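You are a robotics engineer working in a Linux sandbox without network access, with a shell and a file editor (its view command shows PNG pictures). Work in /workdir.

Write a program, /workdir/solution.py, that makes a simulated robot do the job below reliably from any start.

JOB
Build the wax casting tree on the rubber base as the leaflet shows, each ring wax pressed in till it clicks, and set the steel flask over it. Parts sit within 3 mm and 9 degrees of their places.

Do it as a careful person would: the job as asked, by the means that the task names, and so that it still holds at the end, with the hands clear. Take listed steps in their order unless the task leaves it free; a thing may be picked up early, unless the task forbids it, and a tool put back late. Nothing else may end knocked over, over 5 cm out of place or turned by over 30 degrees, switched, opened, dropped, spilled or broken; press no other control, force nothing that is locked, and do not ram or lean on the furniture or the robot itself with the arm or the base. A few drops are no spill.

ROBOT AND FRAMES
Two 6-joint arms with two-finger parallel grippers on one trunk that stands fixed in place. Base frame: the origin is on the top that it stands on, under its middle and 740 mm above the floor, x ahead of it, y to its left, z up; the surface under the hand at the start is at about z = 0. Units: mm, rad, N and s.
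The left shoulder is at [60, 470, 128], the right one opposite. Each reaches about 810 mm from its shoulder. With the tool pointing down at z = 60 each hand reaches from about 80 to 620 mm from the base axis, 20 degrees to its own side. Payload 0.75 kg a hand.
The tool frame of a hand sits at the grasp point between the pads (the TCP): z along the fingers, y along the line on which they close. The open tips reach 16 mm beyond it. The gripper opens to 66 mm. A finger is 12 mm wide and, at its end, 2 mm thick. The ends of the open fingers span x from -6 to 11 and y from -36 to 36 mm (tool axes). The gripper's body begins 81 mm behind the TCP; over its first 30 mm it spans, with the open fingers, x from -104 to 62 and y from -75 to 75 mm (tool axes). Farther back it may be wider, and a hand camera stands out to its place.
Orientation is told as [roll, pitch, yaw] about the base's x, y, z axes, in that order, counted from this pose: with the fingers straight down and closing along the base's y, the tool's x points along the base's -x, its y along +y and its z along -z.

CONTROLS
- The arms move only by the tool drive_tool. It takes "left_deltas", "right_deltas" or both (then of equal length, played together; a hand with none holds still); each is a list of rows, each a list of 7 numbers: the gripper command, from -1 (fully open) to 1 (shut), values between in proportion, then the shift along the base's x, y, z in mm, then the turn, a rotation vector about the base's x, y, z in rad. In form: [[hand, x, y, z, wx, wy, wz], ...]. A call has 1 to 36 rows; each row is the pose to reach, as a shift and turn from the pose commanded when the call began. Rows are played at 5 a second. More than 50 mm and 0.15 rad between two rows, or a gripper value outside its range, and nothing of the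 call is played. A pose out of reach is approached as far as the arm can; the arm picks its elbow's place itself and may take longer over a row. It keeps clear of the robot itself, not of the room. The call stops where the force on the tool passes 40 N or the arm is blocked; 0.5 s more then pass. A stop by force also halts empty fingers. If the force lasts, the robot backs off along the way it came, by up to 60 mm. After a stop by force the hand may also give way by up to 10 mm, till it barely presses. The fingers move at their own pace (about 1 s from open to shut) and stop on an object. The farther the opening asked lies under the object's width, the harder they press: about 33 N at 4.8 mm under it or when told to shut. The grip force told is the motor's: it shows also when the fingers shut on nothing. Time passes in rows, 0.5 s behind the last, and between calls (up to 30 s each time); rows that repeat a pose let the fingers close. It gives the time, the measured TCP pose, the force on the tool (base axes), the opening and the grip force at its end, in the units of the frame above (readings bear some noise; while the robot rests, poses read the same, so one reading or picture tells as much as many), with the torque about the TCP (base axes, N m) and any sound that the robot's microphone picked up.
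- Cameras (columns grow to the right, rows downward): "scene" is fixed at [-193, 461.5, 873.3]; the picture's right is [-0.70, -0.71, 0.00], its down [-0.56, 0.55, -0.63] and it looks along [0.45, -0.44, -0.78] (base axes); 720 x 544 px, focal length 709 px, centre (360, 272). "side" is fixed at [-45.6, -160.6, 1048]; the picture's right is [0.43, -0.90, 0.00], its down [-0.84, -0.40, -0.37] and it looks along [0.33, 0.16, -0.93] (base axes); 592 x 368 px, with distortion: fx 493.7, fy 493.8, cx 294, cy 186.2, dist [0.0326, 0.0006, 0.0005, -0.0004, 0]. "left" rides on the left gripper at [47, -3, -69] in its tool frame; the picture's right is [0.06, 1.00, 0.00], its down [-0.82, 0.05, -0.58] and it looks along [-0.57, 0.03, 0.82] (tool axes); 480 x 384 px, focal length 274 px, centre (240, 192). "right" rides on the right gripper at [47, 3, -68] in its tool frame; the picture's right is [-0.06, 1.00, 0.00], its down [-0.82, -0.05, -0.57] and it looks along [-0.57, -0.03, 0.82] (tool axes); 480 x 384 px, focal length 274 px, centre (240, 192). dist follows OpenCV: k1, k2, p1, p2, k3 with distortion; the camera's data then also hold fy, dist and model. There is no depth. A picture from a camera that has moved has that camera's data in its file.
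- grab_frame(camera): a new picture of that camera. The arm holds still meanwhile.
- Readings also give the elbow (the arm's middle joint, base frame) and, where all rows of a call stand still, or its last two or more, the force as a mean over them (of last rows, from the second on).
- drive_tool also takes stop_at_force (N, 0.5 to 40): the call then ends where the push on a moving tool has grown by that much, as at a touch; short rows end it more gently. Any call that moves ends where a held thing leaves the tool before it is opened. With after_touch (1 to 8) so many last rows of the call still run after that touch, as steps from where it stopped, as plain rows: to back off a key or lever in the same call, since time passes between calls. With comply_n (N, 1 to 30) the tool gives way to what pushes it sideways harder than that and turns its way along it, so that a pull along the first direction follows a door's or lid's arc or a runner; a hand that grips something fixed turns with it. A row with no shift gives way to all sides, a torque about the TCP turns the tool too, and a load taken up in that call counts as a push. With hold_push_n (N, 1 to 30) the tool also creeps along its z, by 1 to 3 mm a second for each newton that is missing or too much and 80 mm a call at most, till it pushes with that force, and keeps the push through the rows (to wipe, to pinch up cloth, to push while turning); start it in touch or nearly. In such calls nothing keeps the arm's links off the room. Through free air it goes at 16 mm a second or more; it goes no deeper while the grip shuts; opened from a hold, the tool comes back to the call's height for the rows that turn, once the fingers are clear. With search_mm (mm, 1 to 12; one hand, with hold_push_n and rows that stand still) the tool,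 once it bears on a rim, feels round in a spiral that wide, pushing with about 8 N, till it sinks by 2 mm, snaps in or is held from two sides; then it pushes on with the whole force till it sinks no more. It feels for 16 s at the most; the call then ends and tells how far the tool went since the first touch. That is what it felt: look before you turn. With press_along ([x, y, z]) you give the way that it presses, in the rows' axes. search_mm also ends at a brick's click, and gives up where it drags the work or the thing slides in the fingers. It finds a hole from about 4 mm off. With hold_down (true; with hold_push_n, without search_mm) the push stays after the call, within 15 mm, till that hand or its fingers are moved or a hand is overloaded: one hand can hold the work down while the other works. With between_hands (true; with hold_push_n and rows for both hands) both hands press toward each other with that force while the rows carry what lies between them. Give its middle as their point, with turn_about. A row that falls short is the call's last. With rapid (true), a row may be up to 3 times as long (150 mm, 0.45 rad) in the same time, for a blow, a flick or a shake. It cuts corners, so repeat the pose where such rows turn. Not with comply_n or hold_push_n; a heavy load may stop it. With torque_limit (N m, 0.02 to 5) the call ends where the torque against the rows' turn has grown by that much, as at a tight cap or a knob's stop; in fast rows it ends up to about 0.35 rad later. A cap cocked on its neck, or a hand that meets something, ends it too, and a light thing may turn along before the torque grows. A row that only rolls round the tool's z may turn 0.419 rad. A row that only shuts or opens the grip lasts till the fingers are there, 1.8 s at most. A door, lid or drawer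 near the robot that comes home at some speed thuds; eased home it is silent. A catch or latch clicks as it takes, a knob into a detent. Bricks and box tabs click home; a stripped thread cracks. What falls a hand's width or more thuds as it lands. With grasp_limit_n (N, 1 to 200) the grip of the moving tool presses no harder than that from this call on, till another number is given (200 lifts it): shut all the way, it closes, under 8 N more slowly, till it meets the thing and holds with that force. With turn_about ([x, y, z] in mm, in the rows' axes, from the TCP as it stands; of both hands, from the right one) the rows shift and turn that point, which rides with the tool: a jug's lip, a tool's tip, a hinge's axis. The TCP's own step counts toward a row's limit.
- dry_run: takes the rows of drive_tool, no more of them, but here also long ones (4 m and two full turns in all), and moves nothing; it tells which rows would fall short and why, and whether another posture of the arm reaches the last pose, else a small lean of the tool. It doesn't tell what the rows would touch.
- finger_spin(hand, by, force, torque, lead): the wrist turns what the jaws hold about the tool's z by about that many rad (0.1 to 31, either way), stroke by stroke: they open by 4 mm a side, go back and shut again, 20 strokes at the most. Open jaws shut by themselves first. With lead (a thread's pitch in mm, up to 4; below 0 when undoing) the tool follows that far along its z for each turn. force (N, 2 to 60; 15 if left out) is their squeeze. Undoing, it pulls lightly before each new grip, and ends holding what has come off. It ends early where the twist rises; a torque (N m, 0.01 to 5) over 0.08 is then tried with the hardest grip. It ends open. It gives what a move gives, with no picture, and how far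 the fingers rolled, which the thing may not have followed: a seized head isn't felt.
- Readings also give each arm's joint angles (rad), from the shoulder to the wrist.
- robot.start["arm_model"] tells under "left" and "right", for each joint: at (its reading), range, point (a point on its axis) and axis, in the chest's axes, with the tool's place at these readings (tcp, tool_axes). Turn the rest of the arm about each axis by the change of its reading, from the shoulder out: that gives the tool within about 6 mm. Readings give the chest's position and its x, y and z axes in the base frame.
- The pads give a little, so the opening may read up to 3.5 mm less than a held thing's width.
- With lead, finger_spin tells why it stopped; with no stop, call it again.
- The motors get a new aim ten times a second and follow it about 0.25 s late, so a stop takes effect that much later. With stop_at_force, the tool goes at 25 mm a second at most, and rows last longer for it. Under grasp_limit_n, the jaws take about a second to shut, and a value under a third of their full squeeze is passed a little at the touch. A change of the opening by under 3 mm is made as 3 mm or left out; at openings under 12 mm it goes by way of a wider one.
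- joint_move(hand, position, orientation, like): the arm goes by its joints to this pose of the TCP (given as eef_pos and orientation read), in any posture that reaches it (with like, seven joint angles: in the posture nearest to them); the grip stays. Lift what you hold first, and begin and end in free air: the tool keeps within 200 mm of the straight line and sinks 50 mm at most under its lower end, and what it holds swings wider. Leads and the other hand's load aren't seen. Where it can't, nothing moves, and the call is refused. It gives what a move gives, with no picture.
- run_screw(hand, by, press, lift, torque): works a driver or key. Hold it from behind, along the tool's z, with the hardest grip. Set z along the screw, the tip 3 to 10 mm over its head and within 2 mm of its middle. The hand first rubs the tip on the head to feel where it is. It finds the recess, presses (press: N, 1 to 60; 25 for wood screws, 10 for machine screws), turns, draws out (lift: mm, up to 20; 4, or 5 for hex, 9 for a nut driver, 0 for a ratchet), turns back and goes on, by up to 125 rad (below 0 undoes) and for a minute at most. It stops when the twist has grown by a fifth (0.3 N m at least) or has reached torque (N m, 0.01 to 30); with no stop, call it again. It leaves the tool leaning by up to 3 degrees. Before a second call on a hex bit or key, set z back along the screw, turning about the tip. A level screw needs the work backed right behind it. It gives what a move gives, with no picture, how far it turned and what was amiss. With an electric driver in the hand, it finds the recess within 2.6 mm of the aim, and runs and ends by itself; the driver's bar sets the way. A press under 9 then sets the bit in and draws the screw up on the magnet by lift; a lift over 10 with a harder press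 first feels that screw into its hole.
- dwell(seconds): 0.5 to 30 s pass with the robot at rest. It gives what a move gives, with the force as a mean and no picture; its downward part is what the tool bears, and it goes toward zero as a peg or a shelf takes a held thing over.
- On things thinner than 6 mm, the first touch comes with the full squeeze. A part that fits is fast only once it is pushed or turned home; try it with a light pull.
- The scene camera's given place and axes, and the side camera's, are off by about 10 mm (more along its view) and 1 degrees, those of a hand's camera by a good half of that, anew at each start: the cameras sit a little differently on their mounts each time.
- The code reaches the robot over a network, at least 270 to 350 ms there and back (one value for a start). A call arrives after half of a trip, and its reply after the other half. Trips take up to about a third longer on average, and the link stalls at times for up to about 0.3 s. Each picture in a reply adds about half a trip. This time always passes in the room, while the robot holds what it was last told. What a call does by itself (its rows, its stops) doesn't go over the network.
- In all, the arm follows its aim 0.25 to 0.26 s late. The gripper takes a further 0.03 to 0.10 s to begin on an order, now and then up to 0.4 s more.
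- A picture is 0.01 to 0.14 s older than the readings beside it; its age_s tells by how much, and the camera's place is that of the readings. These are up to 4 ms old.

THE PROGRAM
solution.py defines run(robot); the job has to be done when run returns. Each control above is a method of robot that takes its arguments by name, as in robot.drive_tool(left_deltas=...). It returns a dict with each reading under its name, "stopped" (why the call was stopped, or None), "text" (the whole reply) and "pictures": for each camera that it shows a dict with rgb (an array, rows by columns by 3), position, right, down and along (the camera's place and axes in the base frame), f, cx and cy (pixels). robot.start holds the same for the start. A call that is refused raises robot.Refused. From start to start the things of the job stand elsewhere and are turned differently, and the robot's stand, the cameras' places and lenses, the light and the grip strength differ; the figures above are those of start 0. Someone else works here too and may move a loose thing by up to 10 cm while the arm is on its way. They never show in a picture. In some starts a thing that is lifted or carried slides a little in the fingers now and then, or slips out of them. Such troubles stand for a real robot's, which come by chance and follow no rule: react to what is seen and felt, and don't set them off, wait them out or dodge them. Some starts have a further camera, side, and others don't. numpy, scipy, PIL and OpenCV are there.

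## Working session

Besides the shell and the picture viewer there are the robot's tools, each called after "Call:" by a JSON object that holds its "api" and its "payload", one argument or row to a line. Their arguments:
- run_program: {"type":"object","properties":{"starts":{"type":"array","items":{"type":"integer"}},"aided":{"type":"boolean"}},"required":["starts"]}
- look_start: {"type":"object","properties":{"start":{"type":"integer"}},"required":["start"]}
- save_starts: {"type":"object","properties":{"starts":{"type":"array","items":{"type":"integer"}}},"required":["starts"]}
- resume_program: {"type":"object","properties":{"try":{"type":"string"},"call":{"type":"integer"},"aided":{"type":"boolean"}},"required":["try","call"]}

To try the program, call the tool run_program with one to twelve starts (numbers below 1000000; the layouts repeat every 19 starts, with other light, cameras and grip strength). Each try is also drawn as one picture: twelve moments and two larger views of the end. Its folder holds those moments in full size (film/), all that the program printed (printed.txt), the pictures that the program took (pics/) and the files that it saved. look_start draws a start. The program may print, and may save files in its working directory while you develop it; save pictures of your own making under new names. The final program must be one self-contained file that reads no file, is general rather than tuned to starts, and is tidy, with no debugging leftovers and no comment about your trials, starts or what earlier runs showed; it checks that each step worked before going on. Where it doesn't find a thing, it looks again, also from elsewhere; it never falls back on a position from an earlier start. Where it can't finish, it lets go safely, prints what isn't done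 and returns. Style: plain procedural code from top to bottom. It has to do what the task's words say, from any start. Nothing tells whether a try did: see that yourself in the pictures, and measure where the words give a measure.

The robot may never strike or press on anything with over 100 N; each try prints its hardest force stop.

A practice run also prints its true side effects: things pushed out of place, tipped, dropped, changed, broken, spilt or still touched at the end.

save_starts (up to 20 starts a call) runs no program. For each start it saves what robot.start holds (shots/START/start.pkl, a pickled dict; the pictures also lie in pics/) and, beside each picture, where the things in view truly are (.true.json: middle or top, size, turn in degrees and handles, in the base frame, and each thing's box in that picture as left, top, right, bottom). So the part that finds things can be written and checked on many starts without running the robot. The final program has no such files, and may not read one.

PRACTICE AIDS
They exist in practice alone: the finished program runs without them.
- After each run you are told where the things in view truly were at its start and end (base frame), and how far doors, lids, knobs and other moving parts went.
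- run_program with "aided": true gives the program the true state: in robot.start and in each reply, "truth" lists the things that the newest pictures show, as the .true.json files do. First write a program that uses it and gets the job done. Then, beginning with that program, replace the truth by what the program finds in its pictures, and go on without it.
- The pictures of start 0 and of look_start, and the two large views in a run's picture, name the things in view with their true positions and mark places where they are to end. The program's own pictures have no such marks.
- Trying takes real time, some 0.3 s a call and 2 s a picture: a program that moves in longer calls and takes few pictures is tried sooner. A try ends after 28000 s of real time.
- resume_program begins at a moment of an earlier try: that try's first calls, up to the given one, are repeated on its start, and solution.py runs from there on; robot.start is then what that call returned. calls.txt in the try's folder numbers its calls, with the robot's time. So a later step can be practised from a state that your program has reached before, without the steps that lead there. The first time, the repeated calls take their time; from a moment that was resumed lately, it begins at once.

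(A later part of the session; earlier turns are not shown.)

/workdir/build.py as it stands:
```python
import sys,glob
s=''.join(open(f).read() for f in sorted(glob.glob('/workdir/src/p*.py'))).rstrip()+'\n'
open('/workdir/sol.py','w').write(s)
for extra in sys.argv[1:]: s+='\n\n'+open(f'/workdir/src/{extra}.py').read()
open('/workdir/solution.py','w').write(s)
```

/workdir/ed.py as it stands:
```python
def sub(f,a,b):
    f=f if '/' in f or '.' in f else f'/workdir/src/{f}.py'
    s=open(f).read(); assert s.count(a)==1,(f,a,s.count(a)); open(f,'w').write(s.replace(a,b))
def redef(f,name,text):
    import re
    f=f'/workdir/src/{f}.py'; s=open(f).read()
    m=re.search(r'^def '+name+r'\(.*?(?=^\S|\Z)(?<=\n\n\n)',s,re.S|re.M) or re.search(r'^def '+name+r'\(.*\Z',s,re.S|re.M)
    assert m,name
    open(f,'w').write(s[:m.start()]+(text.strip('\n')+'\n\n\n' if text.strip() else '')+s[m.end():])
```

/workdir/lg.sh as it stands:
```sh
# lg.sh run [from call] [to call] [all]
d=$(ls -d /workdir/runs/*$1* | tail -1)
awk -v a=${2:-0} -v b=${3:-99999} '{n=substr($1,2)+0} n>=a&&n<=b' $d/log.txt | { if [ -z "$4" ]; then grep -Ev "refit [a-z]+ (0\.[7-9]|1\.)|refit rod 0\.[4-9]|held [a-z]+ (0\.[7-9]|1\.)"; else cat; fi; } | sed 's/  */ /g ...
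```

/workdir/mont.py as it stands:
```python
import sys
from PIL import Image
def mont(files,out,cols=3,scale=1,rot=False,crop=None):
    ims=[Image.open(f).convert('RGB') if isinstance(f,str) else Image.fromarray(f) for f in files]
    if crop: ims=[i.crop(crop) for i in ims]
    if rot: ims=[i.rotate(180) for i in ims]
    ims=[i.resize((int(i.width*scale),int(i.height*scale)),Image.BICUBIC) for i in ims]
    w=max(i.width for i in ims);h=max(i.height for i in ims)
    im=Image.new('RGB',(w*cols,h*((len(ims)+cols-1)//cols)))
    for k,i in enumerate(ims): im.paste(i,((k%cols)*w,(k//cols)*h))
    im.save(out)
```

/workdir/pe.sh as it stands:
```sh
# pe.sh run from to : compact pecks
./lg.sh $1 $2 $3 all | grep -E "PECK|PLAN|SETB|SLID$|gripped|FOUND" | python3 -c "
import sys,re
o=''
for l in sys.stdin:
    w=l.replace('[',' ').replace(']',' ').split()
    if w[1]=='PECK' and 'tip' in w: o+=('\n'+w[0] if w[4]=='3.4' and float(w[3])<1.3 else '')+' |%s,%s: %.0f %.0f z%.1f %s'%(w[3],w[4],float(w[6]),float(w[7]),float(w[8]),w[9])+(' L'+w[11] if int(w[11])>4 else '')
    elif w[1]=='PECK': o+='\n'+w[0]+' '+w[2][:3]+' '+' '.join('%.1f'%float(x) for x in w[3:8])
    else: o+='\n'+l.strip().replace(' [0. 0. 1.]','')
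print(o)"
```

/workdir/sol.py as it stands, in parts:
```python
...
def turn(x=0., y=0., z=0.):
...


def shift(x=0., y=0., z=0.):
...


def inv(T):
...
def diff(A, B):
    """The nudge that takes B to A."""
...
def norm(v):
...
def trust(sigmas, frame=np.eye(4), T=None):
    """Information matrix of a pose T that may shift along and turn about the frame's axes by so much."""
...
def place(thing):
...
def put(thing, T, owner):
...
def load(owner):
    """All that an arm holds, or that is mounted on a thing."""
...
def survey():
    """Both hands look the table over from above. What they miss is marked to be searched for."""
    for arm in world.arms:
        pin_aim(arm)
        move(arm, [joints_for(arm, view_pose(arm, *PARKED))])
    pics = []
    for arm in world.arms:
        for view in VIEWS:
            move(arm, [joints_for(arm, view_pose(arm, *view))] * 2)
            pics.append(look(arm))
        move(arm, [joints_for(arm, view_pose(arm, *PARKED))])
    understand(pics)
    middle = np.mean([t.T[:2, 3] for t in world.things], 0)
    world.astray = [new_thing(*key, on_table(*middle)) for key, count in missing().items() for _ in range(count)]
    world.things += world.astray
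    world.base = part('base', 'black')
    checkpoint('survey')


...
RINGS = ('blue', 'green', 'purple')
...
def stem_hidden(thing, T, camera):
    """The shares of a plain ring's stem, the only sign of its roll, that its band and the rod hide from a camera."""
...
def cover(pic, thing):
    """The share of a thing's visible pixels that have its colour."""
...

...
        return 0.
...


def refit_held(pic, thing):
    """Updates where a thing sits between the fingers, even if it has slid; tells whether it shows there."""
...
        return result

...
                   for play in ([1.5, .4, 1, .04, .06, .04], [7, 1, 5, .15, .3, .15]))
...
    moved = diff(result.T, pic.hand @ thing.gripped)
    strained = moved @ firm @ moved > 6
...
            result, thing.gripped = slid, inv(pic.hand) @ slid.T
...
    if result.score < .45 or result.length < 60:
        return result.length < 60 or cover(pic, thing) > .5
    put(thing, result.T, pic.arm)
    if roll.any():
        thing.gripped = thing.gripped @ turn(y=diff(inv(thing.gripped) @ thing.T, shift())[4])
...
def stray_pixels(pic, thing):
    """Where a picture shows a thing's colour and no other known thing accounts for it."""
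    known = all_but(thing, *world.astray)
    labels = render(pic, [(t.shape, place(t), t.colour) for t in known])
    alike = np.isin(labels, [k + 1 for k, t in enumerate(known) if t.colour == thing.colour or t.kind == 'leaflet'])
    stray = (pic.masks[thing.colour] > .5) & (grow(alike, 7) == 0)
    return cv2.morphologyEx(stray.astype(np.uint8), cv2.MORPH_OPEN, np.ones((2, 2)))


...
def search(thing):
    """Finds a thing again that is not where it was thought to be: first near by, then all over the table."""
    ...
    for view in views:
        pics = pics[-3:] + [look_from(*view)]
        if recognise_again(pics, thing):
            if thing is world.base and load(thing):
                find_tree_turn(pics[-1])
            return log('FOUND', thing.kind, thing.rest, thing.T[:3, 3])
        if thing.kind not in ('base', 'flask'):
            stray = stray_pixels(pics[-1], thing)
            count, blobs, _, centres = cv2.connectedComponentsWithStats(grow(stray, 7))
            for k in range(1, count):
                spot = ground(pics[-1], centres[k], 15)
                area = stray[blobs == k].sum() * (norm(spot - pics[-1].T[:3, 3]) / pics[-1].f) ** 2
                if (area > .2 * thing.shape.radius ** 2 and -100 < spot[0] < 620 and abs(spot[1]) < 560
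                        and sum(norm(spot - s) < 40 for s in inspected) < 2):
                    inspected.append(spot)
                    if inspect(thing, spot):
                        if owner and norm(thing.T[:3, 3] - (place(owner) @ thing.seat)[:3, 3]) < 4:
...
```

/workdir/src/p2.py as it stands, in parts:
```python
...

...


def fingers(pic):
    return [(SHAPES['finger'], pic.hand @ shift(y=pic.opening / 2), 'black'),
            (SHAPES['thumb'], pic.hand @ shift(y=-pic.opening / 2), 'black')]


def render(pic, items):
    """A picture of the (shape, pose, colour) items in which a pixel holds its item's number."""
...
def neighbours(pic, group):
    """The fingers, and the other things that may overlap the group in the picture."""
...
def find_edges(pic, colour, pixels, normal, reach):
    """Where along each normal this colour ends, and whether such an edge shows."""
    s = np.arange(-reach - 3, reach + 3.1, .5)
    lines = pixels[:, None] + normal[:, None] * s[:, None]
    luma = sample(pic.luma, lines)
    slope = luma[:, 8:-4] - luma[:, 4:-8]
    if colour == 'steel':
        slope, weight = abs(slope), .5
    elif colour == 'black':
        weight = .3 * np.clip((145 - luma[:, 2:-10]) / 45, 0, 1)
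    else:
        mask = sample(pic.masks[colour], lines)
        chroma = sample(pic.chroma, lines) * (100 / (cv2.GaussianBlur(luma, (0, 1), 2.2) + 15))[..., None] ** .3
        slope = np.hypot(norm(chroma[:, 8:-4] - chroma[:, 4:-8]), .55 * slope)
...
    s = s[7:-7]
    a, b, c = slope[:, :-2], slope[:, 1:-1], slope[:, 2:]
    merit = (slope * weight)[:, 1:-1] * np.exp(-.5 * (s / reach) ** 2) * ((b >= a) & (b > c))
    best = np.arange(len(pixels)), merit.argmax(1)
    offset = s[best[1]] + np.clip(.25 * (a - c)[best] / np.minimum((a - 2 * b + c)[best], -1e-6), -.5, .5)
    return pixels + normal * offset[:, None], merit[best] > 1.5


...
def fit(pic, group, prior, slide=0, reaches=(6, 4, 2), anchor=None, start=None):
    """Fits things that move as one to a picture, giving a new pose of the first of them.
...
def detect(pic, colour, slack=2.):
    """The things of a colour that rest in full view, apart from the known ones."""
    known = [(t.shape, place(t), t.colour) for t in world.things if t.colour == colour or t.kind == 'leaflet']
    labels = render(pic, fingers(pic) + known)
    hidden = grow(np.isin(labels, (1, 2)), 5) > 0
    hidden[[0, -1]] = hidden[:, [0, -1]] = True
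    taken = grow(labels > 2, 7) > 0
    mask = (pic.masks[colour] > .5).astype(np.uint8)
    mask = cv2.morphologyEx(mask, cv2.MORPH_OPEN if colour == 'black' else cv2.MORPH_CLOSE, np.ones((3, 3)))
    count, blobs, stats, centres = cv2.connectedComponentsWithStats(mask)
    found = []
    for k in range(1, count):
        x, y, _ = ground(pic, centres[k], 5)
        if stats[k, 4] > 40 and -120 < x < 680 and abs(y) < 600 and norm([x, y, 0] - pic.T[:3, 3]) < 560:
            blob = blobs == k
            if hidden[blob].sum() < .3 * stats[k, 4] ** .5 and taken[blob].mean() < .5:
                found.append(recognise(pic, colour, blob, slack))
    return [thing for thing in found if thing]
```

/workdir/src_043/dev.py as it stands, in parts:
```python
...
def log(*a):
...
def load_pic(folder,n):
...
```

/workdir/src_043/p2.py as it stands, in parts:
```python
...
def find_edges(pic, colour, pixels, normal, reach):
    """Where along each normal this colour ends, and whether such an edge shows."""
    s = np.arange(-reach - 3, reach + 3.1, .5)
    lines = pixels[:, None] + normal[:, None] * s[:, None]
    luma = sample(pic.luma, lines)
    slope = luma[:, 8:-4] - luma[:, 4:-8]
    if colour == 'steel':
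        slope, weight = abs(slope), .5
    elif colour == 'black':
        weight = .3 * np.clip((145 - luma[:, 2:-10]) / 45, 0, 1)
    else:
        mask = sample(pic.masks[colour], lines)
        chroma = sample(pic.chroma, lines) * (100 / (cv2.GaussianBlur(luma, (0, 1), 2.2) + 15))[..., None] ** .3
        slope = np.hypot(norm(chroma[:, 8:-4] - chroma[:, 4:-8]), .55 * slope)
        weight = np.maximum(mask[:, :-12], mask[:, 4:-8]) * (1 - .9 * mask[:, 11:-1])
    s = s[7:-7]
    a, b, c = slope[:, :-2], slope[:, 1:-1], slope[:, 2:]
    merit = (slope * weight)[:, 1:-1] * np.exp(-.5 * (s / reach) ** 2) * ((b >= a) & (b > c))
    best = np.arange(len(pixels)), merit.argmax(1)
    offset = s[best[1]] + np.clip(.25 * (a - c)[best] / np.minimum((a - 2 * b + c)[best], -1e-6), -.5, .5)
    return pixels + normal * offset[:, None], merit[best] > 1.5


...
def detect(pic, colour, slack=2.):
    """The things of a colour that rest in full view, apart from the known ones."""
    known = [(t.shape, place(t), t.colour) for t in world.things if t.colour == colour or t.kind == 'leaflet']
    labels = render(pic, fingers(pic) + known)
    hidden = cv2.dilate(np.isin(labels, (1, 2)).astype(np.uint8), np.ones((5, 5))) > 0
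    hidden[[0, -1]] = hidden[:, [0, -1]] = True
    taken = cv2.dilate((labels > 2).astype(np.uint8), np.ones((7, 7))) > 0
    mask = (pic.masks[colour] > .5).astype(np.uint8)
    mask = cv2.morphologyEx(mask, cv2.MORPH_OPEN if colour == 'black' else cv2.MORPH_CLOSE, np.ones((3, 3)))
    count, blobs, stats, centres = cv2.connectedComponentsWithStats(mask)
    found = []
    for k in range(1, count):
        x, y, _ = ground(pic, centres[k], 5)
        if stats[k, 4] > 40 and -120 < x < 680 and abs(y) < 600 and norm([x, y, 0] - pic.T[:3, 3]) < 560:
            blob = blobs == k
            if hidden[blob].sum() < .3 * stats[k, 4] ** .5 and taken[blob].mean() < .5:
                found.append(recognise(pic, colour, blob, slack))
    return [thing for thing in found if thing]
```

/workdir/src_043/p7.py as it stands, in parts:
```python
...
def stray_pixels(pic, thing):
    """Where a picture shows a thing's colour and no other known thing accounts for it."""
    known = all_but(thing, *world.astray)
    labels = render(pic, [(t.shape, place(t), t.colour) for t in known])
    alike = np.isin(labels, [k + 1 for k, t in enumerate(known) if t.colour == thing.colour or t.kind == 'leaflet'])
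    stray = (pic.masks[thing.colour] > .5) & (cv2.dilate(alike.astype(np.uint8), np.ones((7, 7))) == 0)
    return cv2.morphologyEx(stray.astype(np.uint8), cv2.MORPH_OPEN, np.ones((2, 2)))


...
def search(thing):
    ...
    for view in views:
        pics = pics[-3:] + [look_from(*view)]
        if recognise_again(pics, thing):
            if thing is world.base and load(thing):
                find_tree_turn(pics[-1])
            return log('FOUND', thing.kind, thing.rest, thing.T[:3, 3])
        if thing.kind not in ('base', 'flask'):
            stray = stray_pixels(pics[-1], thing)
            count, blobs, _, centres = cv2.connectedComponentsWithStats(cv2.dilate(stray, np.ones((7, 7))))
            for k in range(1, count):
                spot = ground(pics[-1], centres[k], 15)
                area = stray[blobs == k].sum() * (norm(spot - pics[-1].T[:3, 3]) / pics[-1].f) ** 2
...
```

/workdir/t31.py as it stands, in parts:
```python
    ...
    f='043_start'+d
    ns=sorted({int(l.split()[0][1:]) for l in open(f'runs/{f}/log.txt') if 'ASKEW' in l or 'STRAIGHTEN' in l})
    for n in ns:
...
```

View /workdir/pics/m.png

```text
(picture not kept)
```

```bash
cd /workdir && python3 - <<'E'
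from ed import *
sub('p2','''        weight = np.maximum(mask[:, :-12], mask[:, 4:-8]) * (1 - .9 * mask[:, 11:-1])
''','''        shaded = .15 * (luma[:, 2:-10] < 35) * (reach < 4)  # in deep shade, a face shows no colour
        weight = np.maximum.reduce([mask[:, :-12], mask[:, 4:-8], shaded]) * (1 - .9 * mask[:, 11:-1])
''')
redef('p7','refit_held','''
def mismatch(pic, thing, T):
    """The pixels that belie a pose of a thing, against its own: its colour beside it, and other colours within it."""
    if thing.colour not in pic.masks:
        return 0.
    items, coloured = [(thing.shape, T, thing.colour)] + neighbours(pic, [thing]), pic.masks[thing.colour] > .5
    labels, blobs = render(pic, items), cv2.connectedComponents(grow(coloured, 5))[1]
    alike = np.array([False] + [colour == thing.colour for _, _, colour in items])[labels]
    beside = coloured & (grow(alike, 5) == 0) & np.isin(blobs, blobs[labels == 1])
    within = ~coloured & (pic.luma > 45) & (grow(labels != 1, 5) == 0)
    return (beside.sum() + within.sum()) / ((labels == 1).sum() + 100)


def refit_held(pic, thing):
    """Updates where a thing sits between the fingers, even if it has slid; tells whether it shows there."""
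    def judged(result):
        result.wrong = mismatch(pic, thing, result.T)
        result.merit = result.score * (result.length > 60) - 2 * result.wrong - .1 * norm(diff(result.T, before)[3:])
        return result

    before, ring = place(thing), thing.kind in RINGS
    roll = np.r_[0, 0, 0, before[:3, 1]] * .15 * (ring and stem_hidden(thing, before, pic.T).max() < .7)
    firm, slack = (np.linalg.inv(np.linalg.inv(trust(play, pic.hand, before)) + np.outer(roll, roll))
                   for play in ([1.5, .4, 1, .04, .06, .04], [7, 1, 5, .15, .3, .15]))
    result = judged(fit(pic, [thing], firm, 0, (8, 5, 3, 2), pic.hand @ thing.gripped))
    moved = diff(result.T, pic.hand @ thing.gripped)
    strained = moved @ firm @ moved > 6
    if strained or result.score < .72 or result.wrong > .02:
        starts = [before @ turn(y=a) for a in (np.arange(-1.2, 1.3, .3) if ring else [0])]
        slid = max((judged(fit(pic, [thing], slack, slide, (18, 14, 10, 8, 5, 3, 2)[0 if slide else 3:], T, T))
                    for slide in (0, 40) for T in starts), key=lambda r: r.merit)
        plain = result.wrong - slid.wrong > .012 + .2 * result.wrong or thing.kind == 'flask'
        log('slid?', f'{result.score:.2f} {result.wrong:.3f} > {slid.score:.2f} {slid.wrong:.3f} {moved @ firm @ moved:.1f}')
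        if slid.length > 60 and slid.merit > result.merit + (-.03 if strained else .08 if plain else .3):
            log('SLID', diff(inv(pic.hand) @ slid.T, thing.gripped) * DEG)
            result, thing.gripped = slid, inv(pic.hand) @ slid.T
    log('held', thing.kind, f'{result.score:.2f} {result.length:.0f} {result.wrong:.3f}', diff(inv(pic.hand) @ result.T, thing.gripped) * DEG)
    if result.score < .45 or result.length < 60:
        return result.length < 60 or cover(pic, thing) > .5
    put(thing, result.T, pic.arm)
    if roll.any():
        thing.gripped = thing.gripped @ turn(y=diff(inv(thing.gripped) @ thing.T, shift())[4])
    return True
''')
sub('p2','''def fingers(pic):''','''def grow(mask, size):
    return cv2.dilate(mask.astype(np.uint8), np.ones((size, size)))


def fingers(pic):''')
sub('p2',"cv2.dilate(np.isin(labels, (1, 2)).astype(np.uint8), np.ones((5, 5))) > 0","grow(np.isin(labels, (1, 2)), 5) > 0")
sub('p2',"cv2.dilate((labels > 2).astype(np.uint8), np.ones((7, 7))) > 0","grow(labels > 2, 7) > 0")
sub('p7',"(cv2.dilate(alike.astype(np.uint8), np.ones((7, 7))) == 0)","(grow(alike, 7) == 0)")
sub('p7',"cv2.dilate(stray, np.ones((7, 7)))","grow(stray, 7)")
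E
python3 build.py dev full; cat > t33.py <<'E'
from dv import *
import io,contextlib,collections,re,time
R=collections.defaultdict(list);t0=time.time()
for f in sys.argv[1:]:
    for n in [int(l.split()[0][1:]) for l in open(f'runs/{f}/log.txt') if ' held ' in l and l.split()[1]=='held']:
        pic=load_pic(f,n);h=load(pic.arm)[0]
        with contextlib.redirect_stdout(io.StringIO()) as s: refit_held(pic,h)
        s=s.getvalue();w=re.search(r'held \w+ (\S+) \S+ (\S+)',s);R[h.kind].append((float(w[1]),100*float(w[2]),'slid?' in s))
        if 'SLID' in s: print(f[-2:],n,h.kind,re.sub(r'\s+',' ',s[6:s.index('held')]))
for k in R: A=np.array(R[k]);print(k,len(A),'score',np.percentile(A[:,0],[5,50]),'wrong%',np.percentile(A[:,1],[50,90,98]),'searched',int(A[:,2].sum()))
print(time.time()-t0)
E
(./py t33.py 043_start{47,44,41,50} > /tmp/a.txt 2>&1 & ./py t33.py 043_start{55,54,53} > /tmp/b.txt 2>&1; wait); cat /tmp/a.txt /tmp/b.txt
```

```text
47 372 blue 0.74 0.042 > 0.96 0.004 0.6 SLID [ -0.2 0.07 2.15 -22.01 0.52 5.6 ] 
47 374 blue 0.86 0.043 > 0.96 0.006 0.9 SLID [ 0.7 0.01 0.37 -20.38 0.12 5.22] 
47 378 blue 0.83 0.048 > 0.97 0.007 0.3 SLID [ 0.54 0.07 0.68 -18.62 -0.25 4.81] 
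47 380 blue 0.85 0.056 > 0.97 0.012 0.3 SLID [ 0.57 0.06 0.59 -18.31 -0.13 4.63] 
44 373 green 0.76 0.024 > 0.89 0.005 1.8 SLID [-0.37 -0.05 1.17 7.98 -0.42 11.33] 
rod 16 score [0.77 0.93] wrong% [ 9.1  20.2  33.26] searched 16
runner 30 score [0.88 0.93] wrong% [ 4.45 18.07 20.8 ] searched 30
blue 152 score [0.82 0.92] wrong% [ 0.95  8.86 11.69] searched 56
spacer 12 score [0.84 0.88] wrong% [ 5.9  29.39 31.19] searched 12
green 89 score [0.75 0.89] wrong% [0.4  1.72 3.85] searched 11
purple 26 score [0.84 0.92] wrong% [0.1 0.6 1.3] searched 0
flask 21 score [0.92 0.94] wrong% [0. 0. 0.] searched 0
55.87982392311096
55 321 blue 0.91 13.061 > 0.98 0.050 0.7 SLID [ -0.75 0.03 0.32 -14.62 -2.86 9.07] 
54 328 blue 0.94 0.003 > 0.95 0.002 6.8 SLID [ -0.41 0. 0.75 -0.44 -10.71 -1.61] 
53 190 blue 0.68 0.063 > 0.73 0.000 0.1 SLID [ 0.5 -0.26 -0.04 -1.47 34.13 3.35] 
rod 12 score [0.81 0.93] wrong% [2.1  6.18 7.47] searched 6
runner 30 score [0.81 0.92] wrong% [11.7  29.94 40.92] searched 27
blue 158 score [0.77 0.94] wrong% [0.5  5.   6.67] searched 59
spacer 12 score [0.77 0.9 ] wrong% [5.2  6.66 6.93] searched 11
green 79 score [0.8 0.9] wrong% [0.3  2.92 4.23] searched 10
purple 6 score [0.84 0.93] wrong% [0.3  1.25 1.29] searched 0
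flask 7 score [0.93 0.97] wrong% [0. 0. 0.] searched 0
55.43618655204773
```

```bash
cd /workdir && python3 - <<'E'
from ed import *
sub('p7','''    """The pixels that belie a pose of a thing, against its own: its colour beside it, and other colours within it."""
    if thing.colour not in pic.masks:
        return 0.
''','''    """The pixels that belie a pose of a thing, against its own: its colour beside it, and other colours within it."""
''')
sub('p7',"result.wrong = mismatch(pic, thing, result.T)","result.wrong = mismatch(pic, thing, result.T) if ring else 0.")
sub('p7',"""        plain = result.wrong - slid.wrong > .012 + .2 * result.wrong or thing.kind == 'flask'""","""        plain = not ring or slid.wrong < .8 * result.wrong - .012""")
sub('p7',"slid.merit > result.merit + (-.03 if strained else .08 if plain else .3)","slid.score > result.score + (-.03 if strained else .08 if plain else .25)")
E
python3 build.py dev full; ./pe.sh 043_start44 340 400; ./pe.sh 043_start54 300 345; ./py z.py 45 3 043_start44:364 043_start44:373 043_start54:317 043_start54:328 043_start53:190
```

```text
#343 run 0.6 -0.9 -0.9 0.0 -0.1
#352 run -0.4 0.5 -7.0 0.4 0.4
#356 PLAN green right 16 None [319.62 -2.6 93.8 ] 21.3 [-0. -0.81 -0.58]
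#368 gripped green 21.0 7.1 [-0.03 0.55 0.78 -0.04 0.25 -0.13]
#378 |0.5,3.4: -1 1 z-3.7 t2 L6 |0.5,5.0: -2 1 z-3.6 t4 L6 |1.7,4.8: -1 1 z-4.0 t4 L6 |2.9,4.8: -2 1 z-3.8 t3 L6 |2.9,6.3: -2 1 z-3.8 t6 L6
#392 |0.5,3.4: 1 -0 z-3.1 t1 |0.5,5.4: 1 1 z-4.2 t2
#397 PLAN green right 16 None [294.79 -32.5 93.64] 21.3 [-0. -0.81 -0.58]

#302 |1.2,3.4: 1 3 z-1.0 t7 |2.4,3.4: 1 4 z-1.0 t11 |3.6,3.4: 1 4 z-1.2 t6
#314 |1.2,3.4: -2 3 z-0.7 t6 |2.4,3.4: -2 3 z-0.8 t7 |3.6,3.4: -2 3 z-0.9 t7
#324 |1.2,3.4: -0 1 z-2.1 t4 |2.4,3.4: -1 1 z-2.5 t2
#328 SLID |2.4,5.4: -1 1 z-4.7 t4 L5
#344 gripped blue 6.5 21.2 [0.4 0.42 0.58 -0.3 -0.1 0.18]Traceback (most recent call last):
  File "/workdir/z.py", line 7, in <module>
    h=load(pic.arm)[0];import io,contextlib
      ~~~~~~~~~~~~~^^^
IndexError: list index out of range
```

View /workdir/pics/m.png

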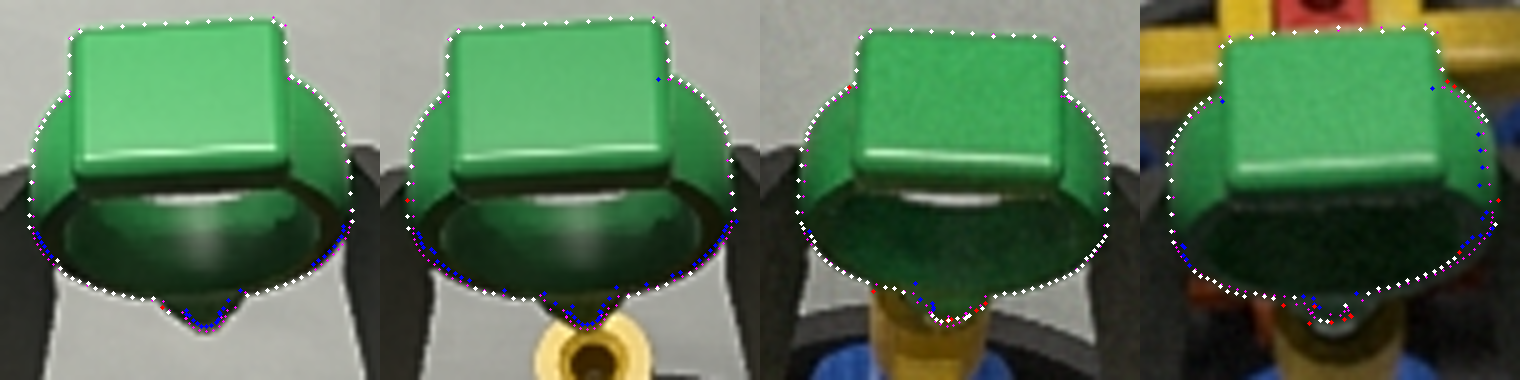

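```bash
cd /workdir && ls && wc -l src/*
```

```text
__pycache__
a1.py
a2.py
a3.py
build.py
dv.py
e.py
ed.py
k1.py
k2.py
lay.py
lg.sh
lib0.py
ls_truth.py
mont.py
pe.sh
pics
pk.py
pl.py
pla.sh
plot.py
py
res.py
rp.sh
runs
sh2.py
shots
show.py
shw.py
sol.py
solution.py
src
src_040
src_042
src_043
src_ctx2
start0
t1.py
t10.py
t11.py
t12.py
t13.py
t14.py
t15.py
t16.py
t17.py
t18.py
t19.py
t2.py
t20.py
t21.py
t22.py
t23.py
t24.py
t25.py
t26.py
t27.py
t28.py
t29.py
t3.py
t30.py
t31.py
t32.py
t33.py
t4.py
t5.py
t6.py
t7.py
t8.py
t9.py
u1.py
u2.py
u3.py
u4.py
vis0.py
z.py
     8 src/blue.py
    53 src/dev.py
    24 src/e1.py
    26 src/e2.py
     3 src/full.py
   254 src/p1.py
   248 src/p2.py
   167 src/p3.py
   234 src/p4.py
   137 src/p5.py
   194 src/p6.py
   339 src/p7.py
   484 src/p8.py
    13 src/resume.py
    12 src/surv.py
  2196 total
```

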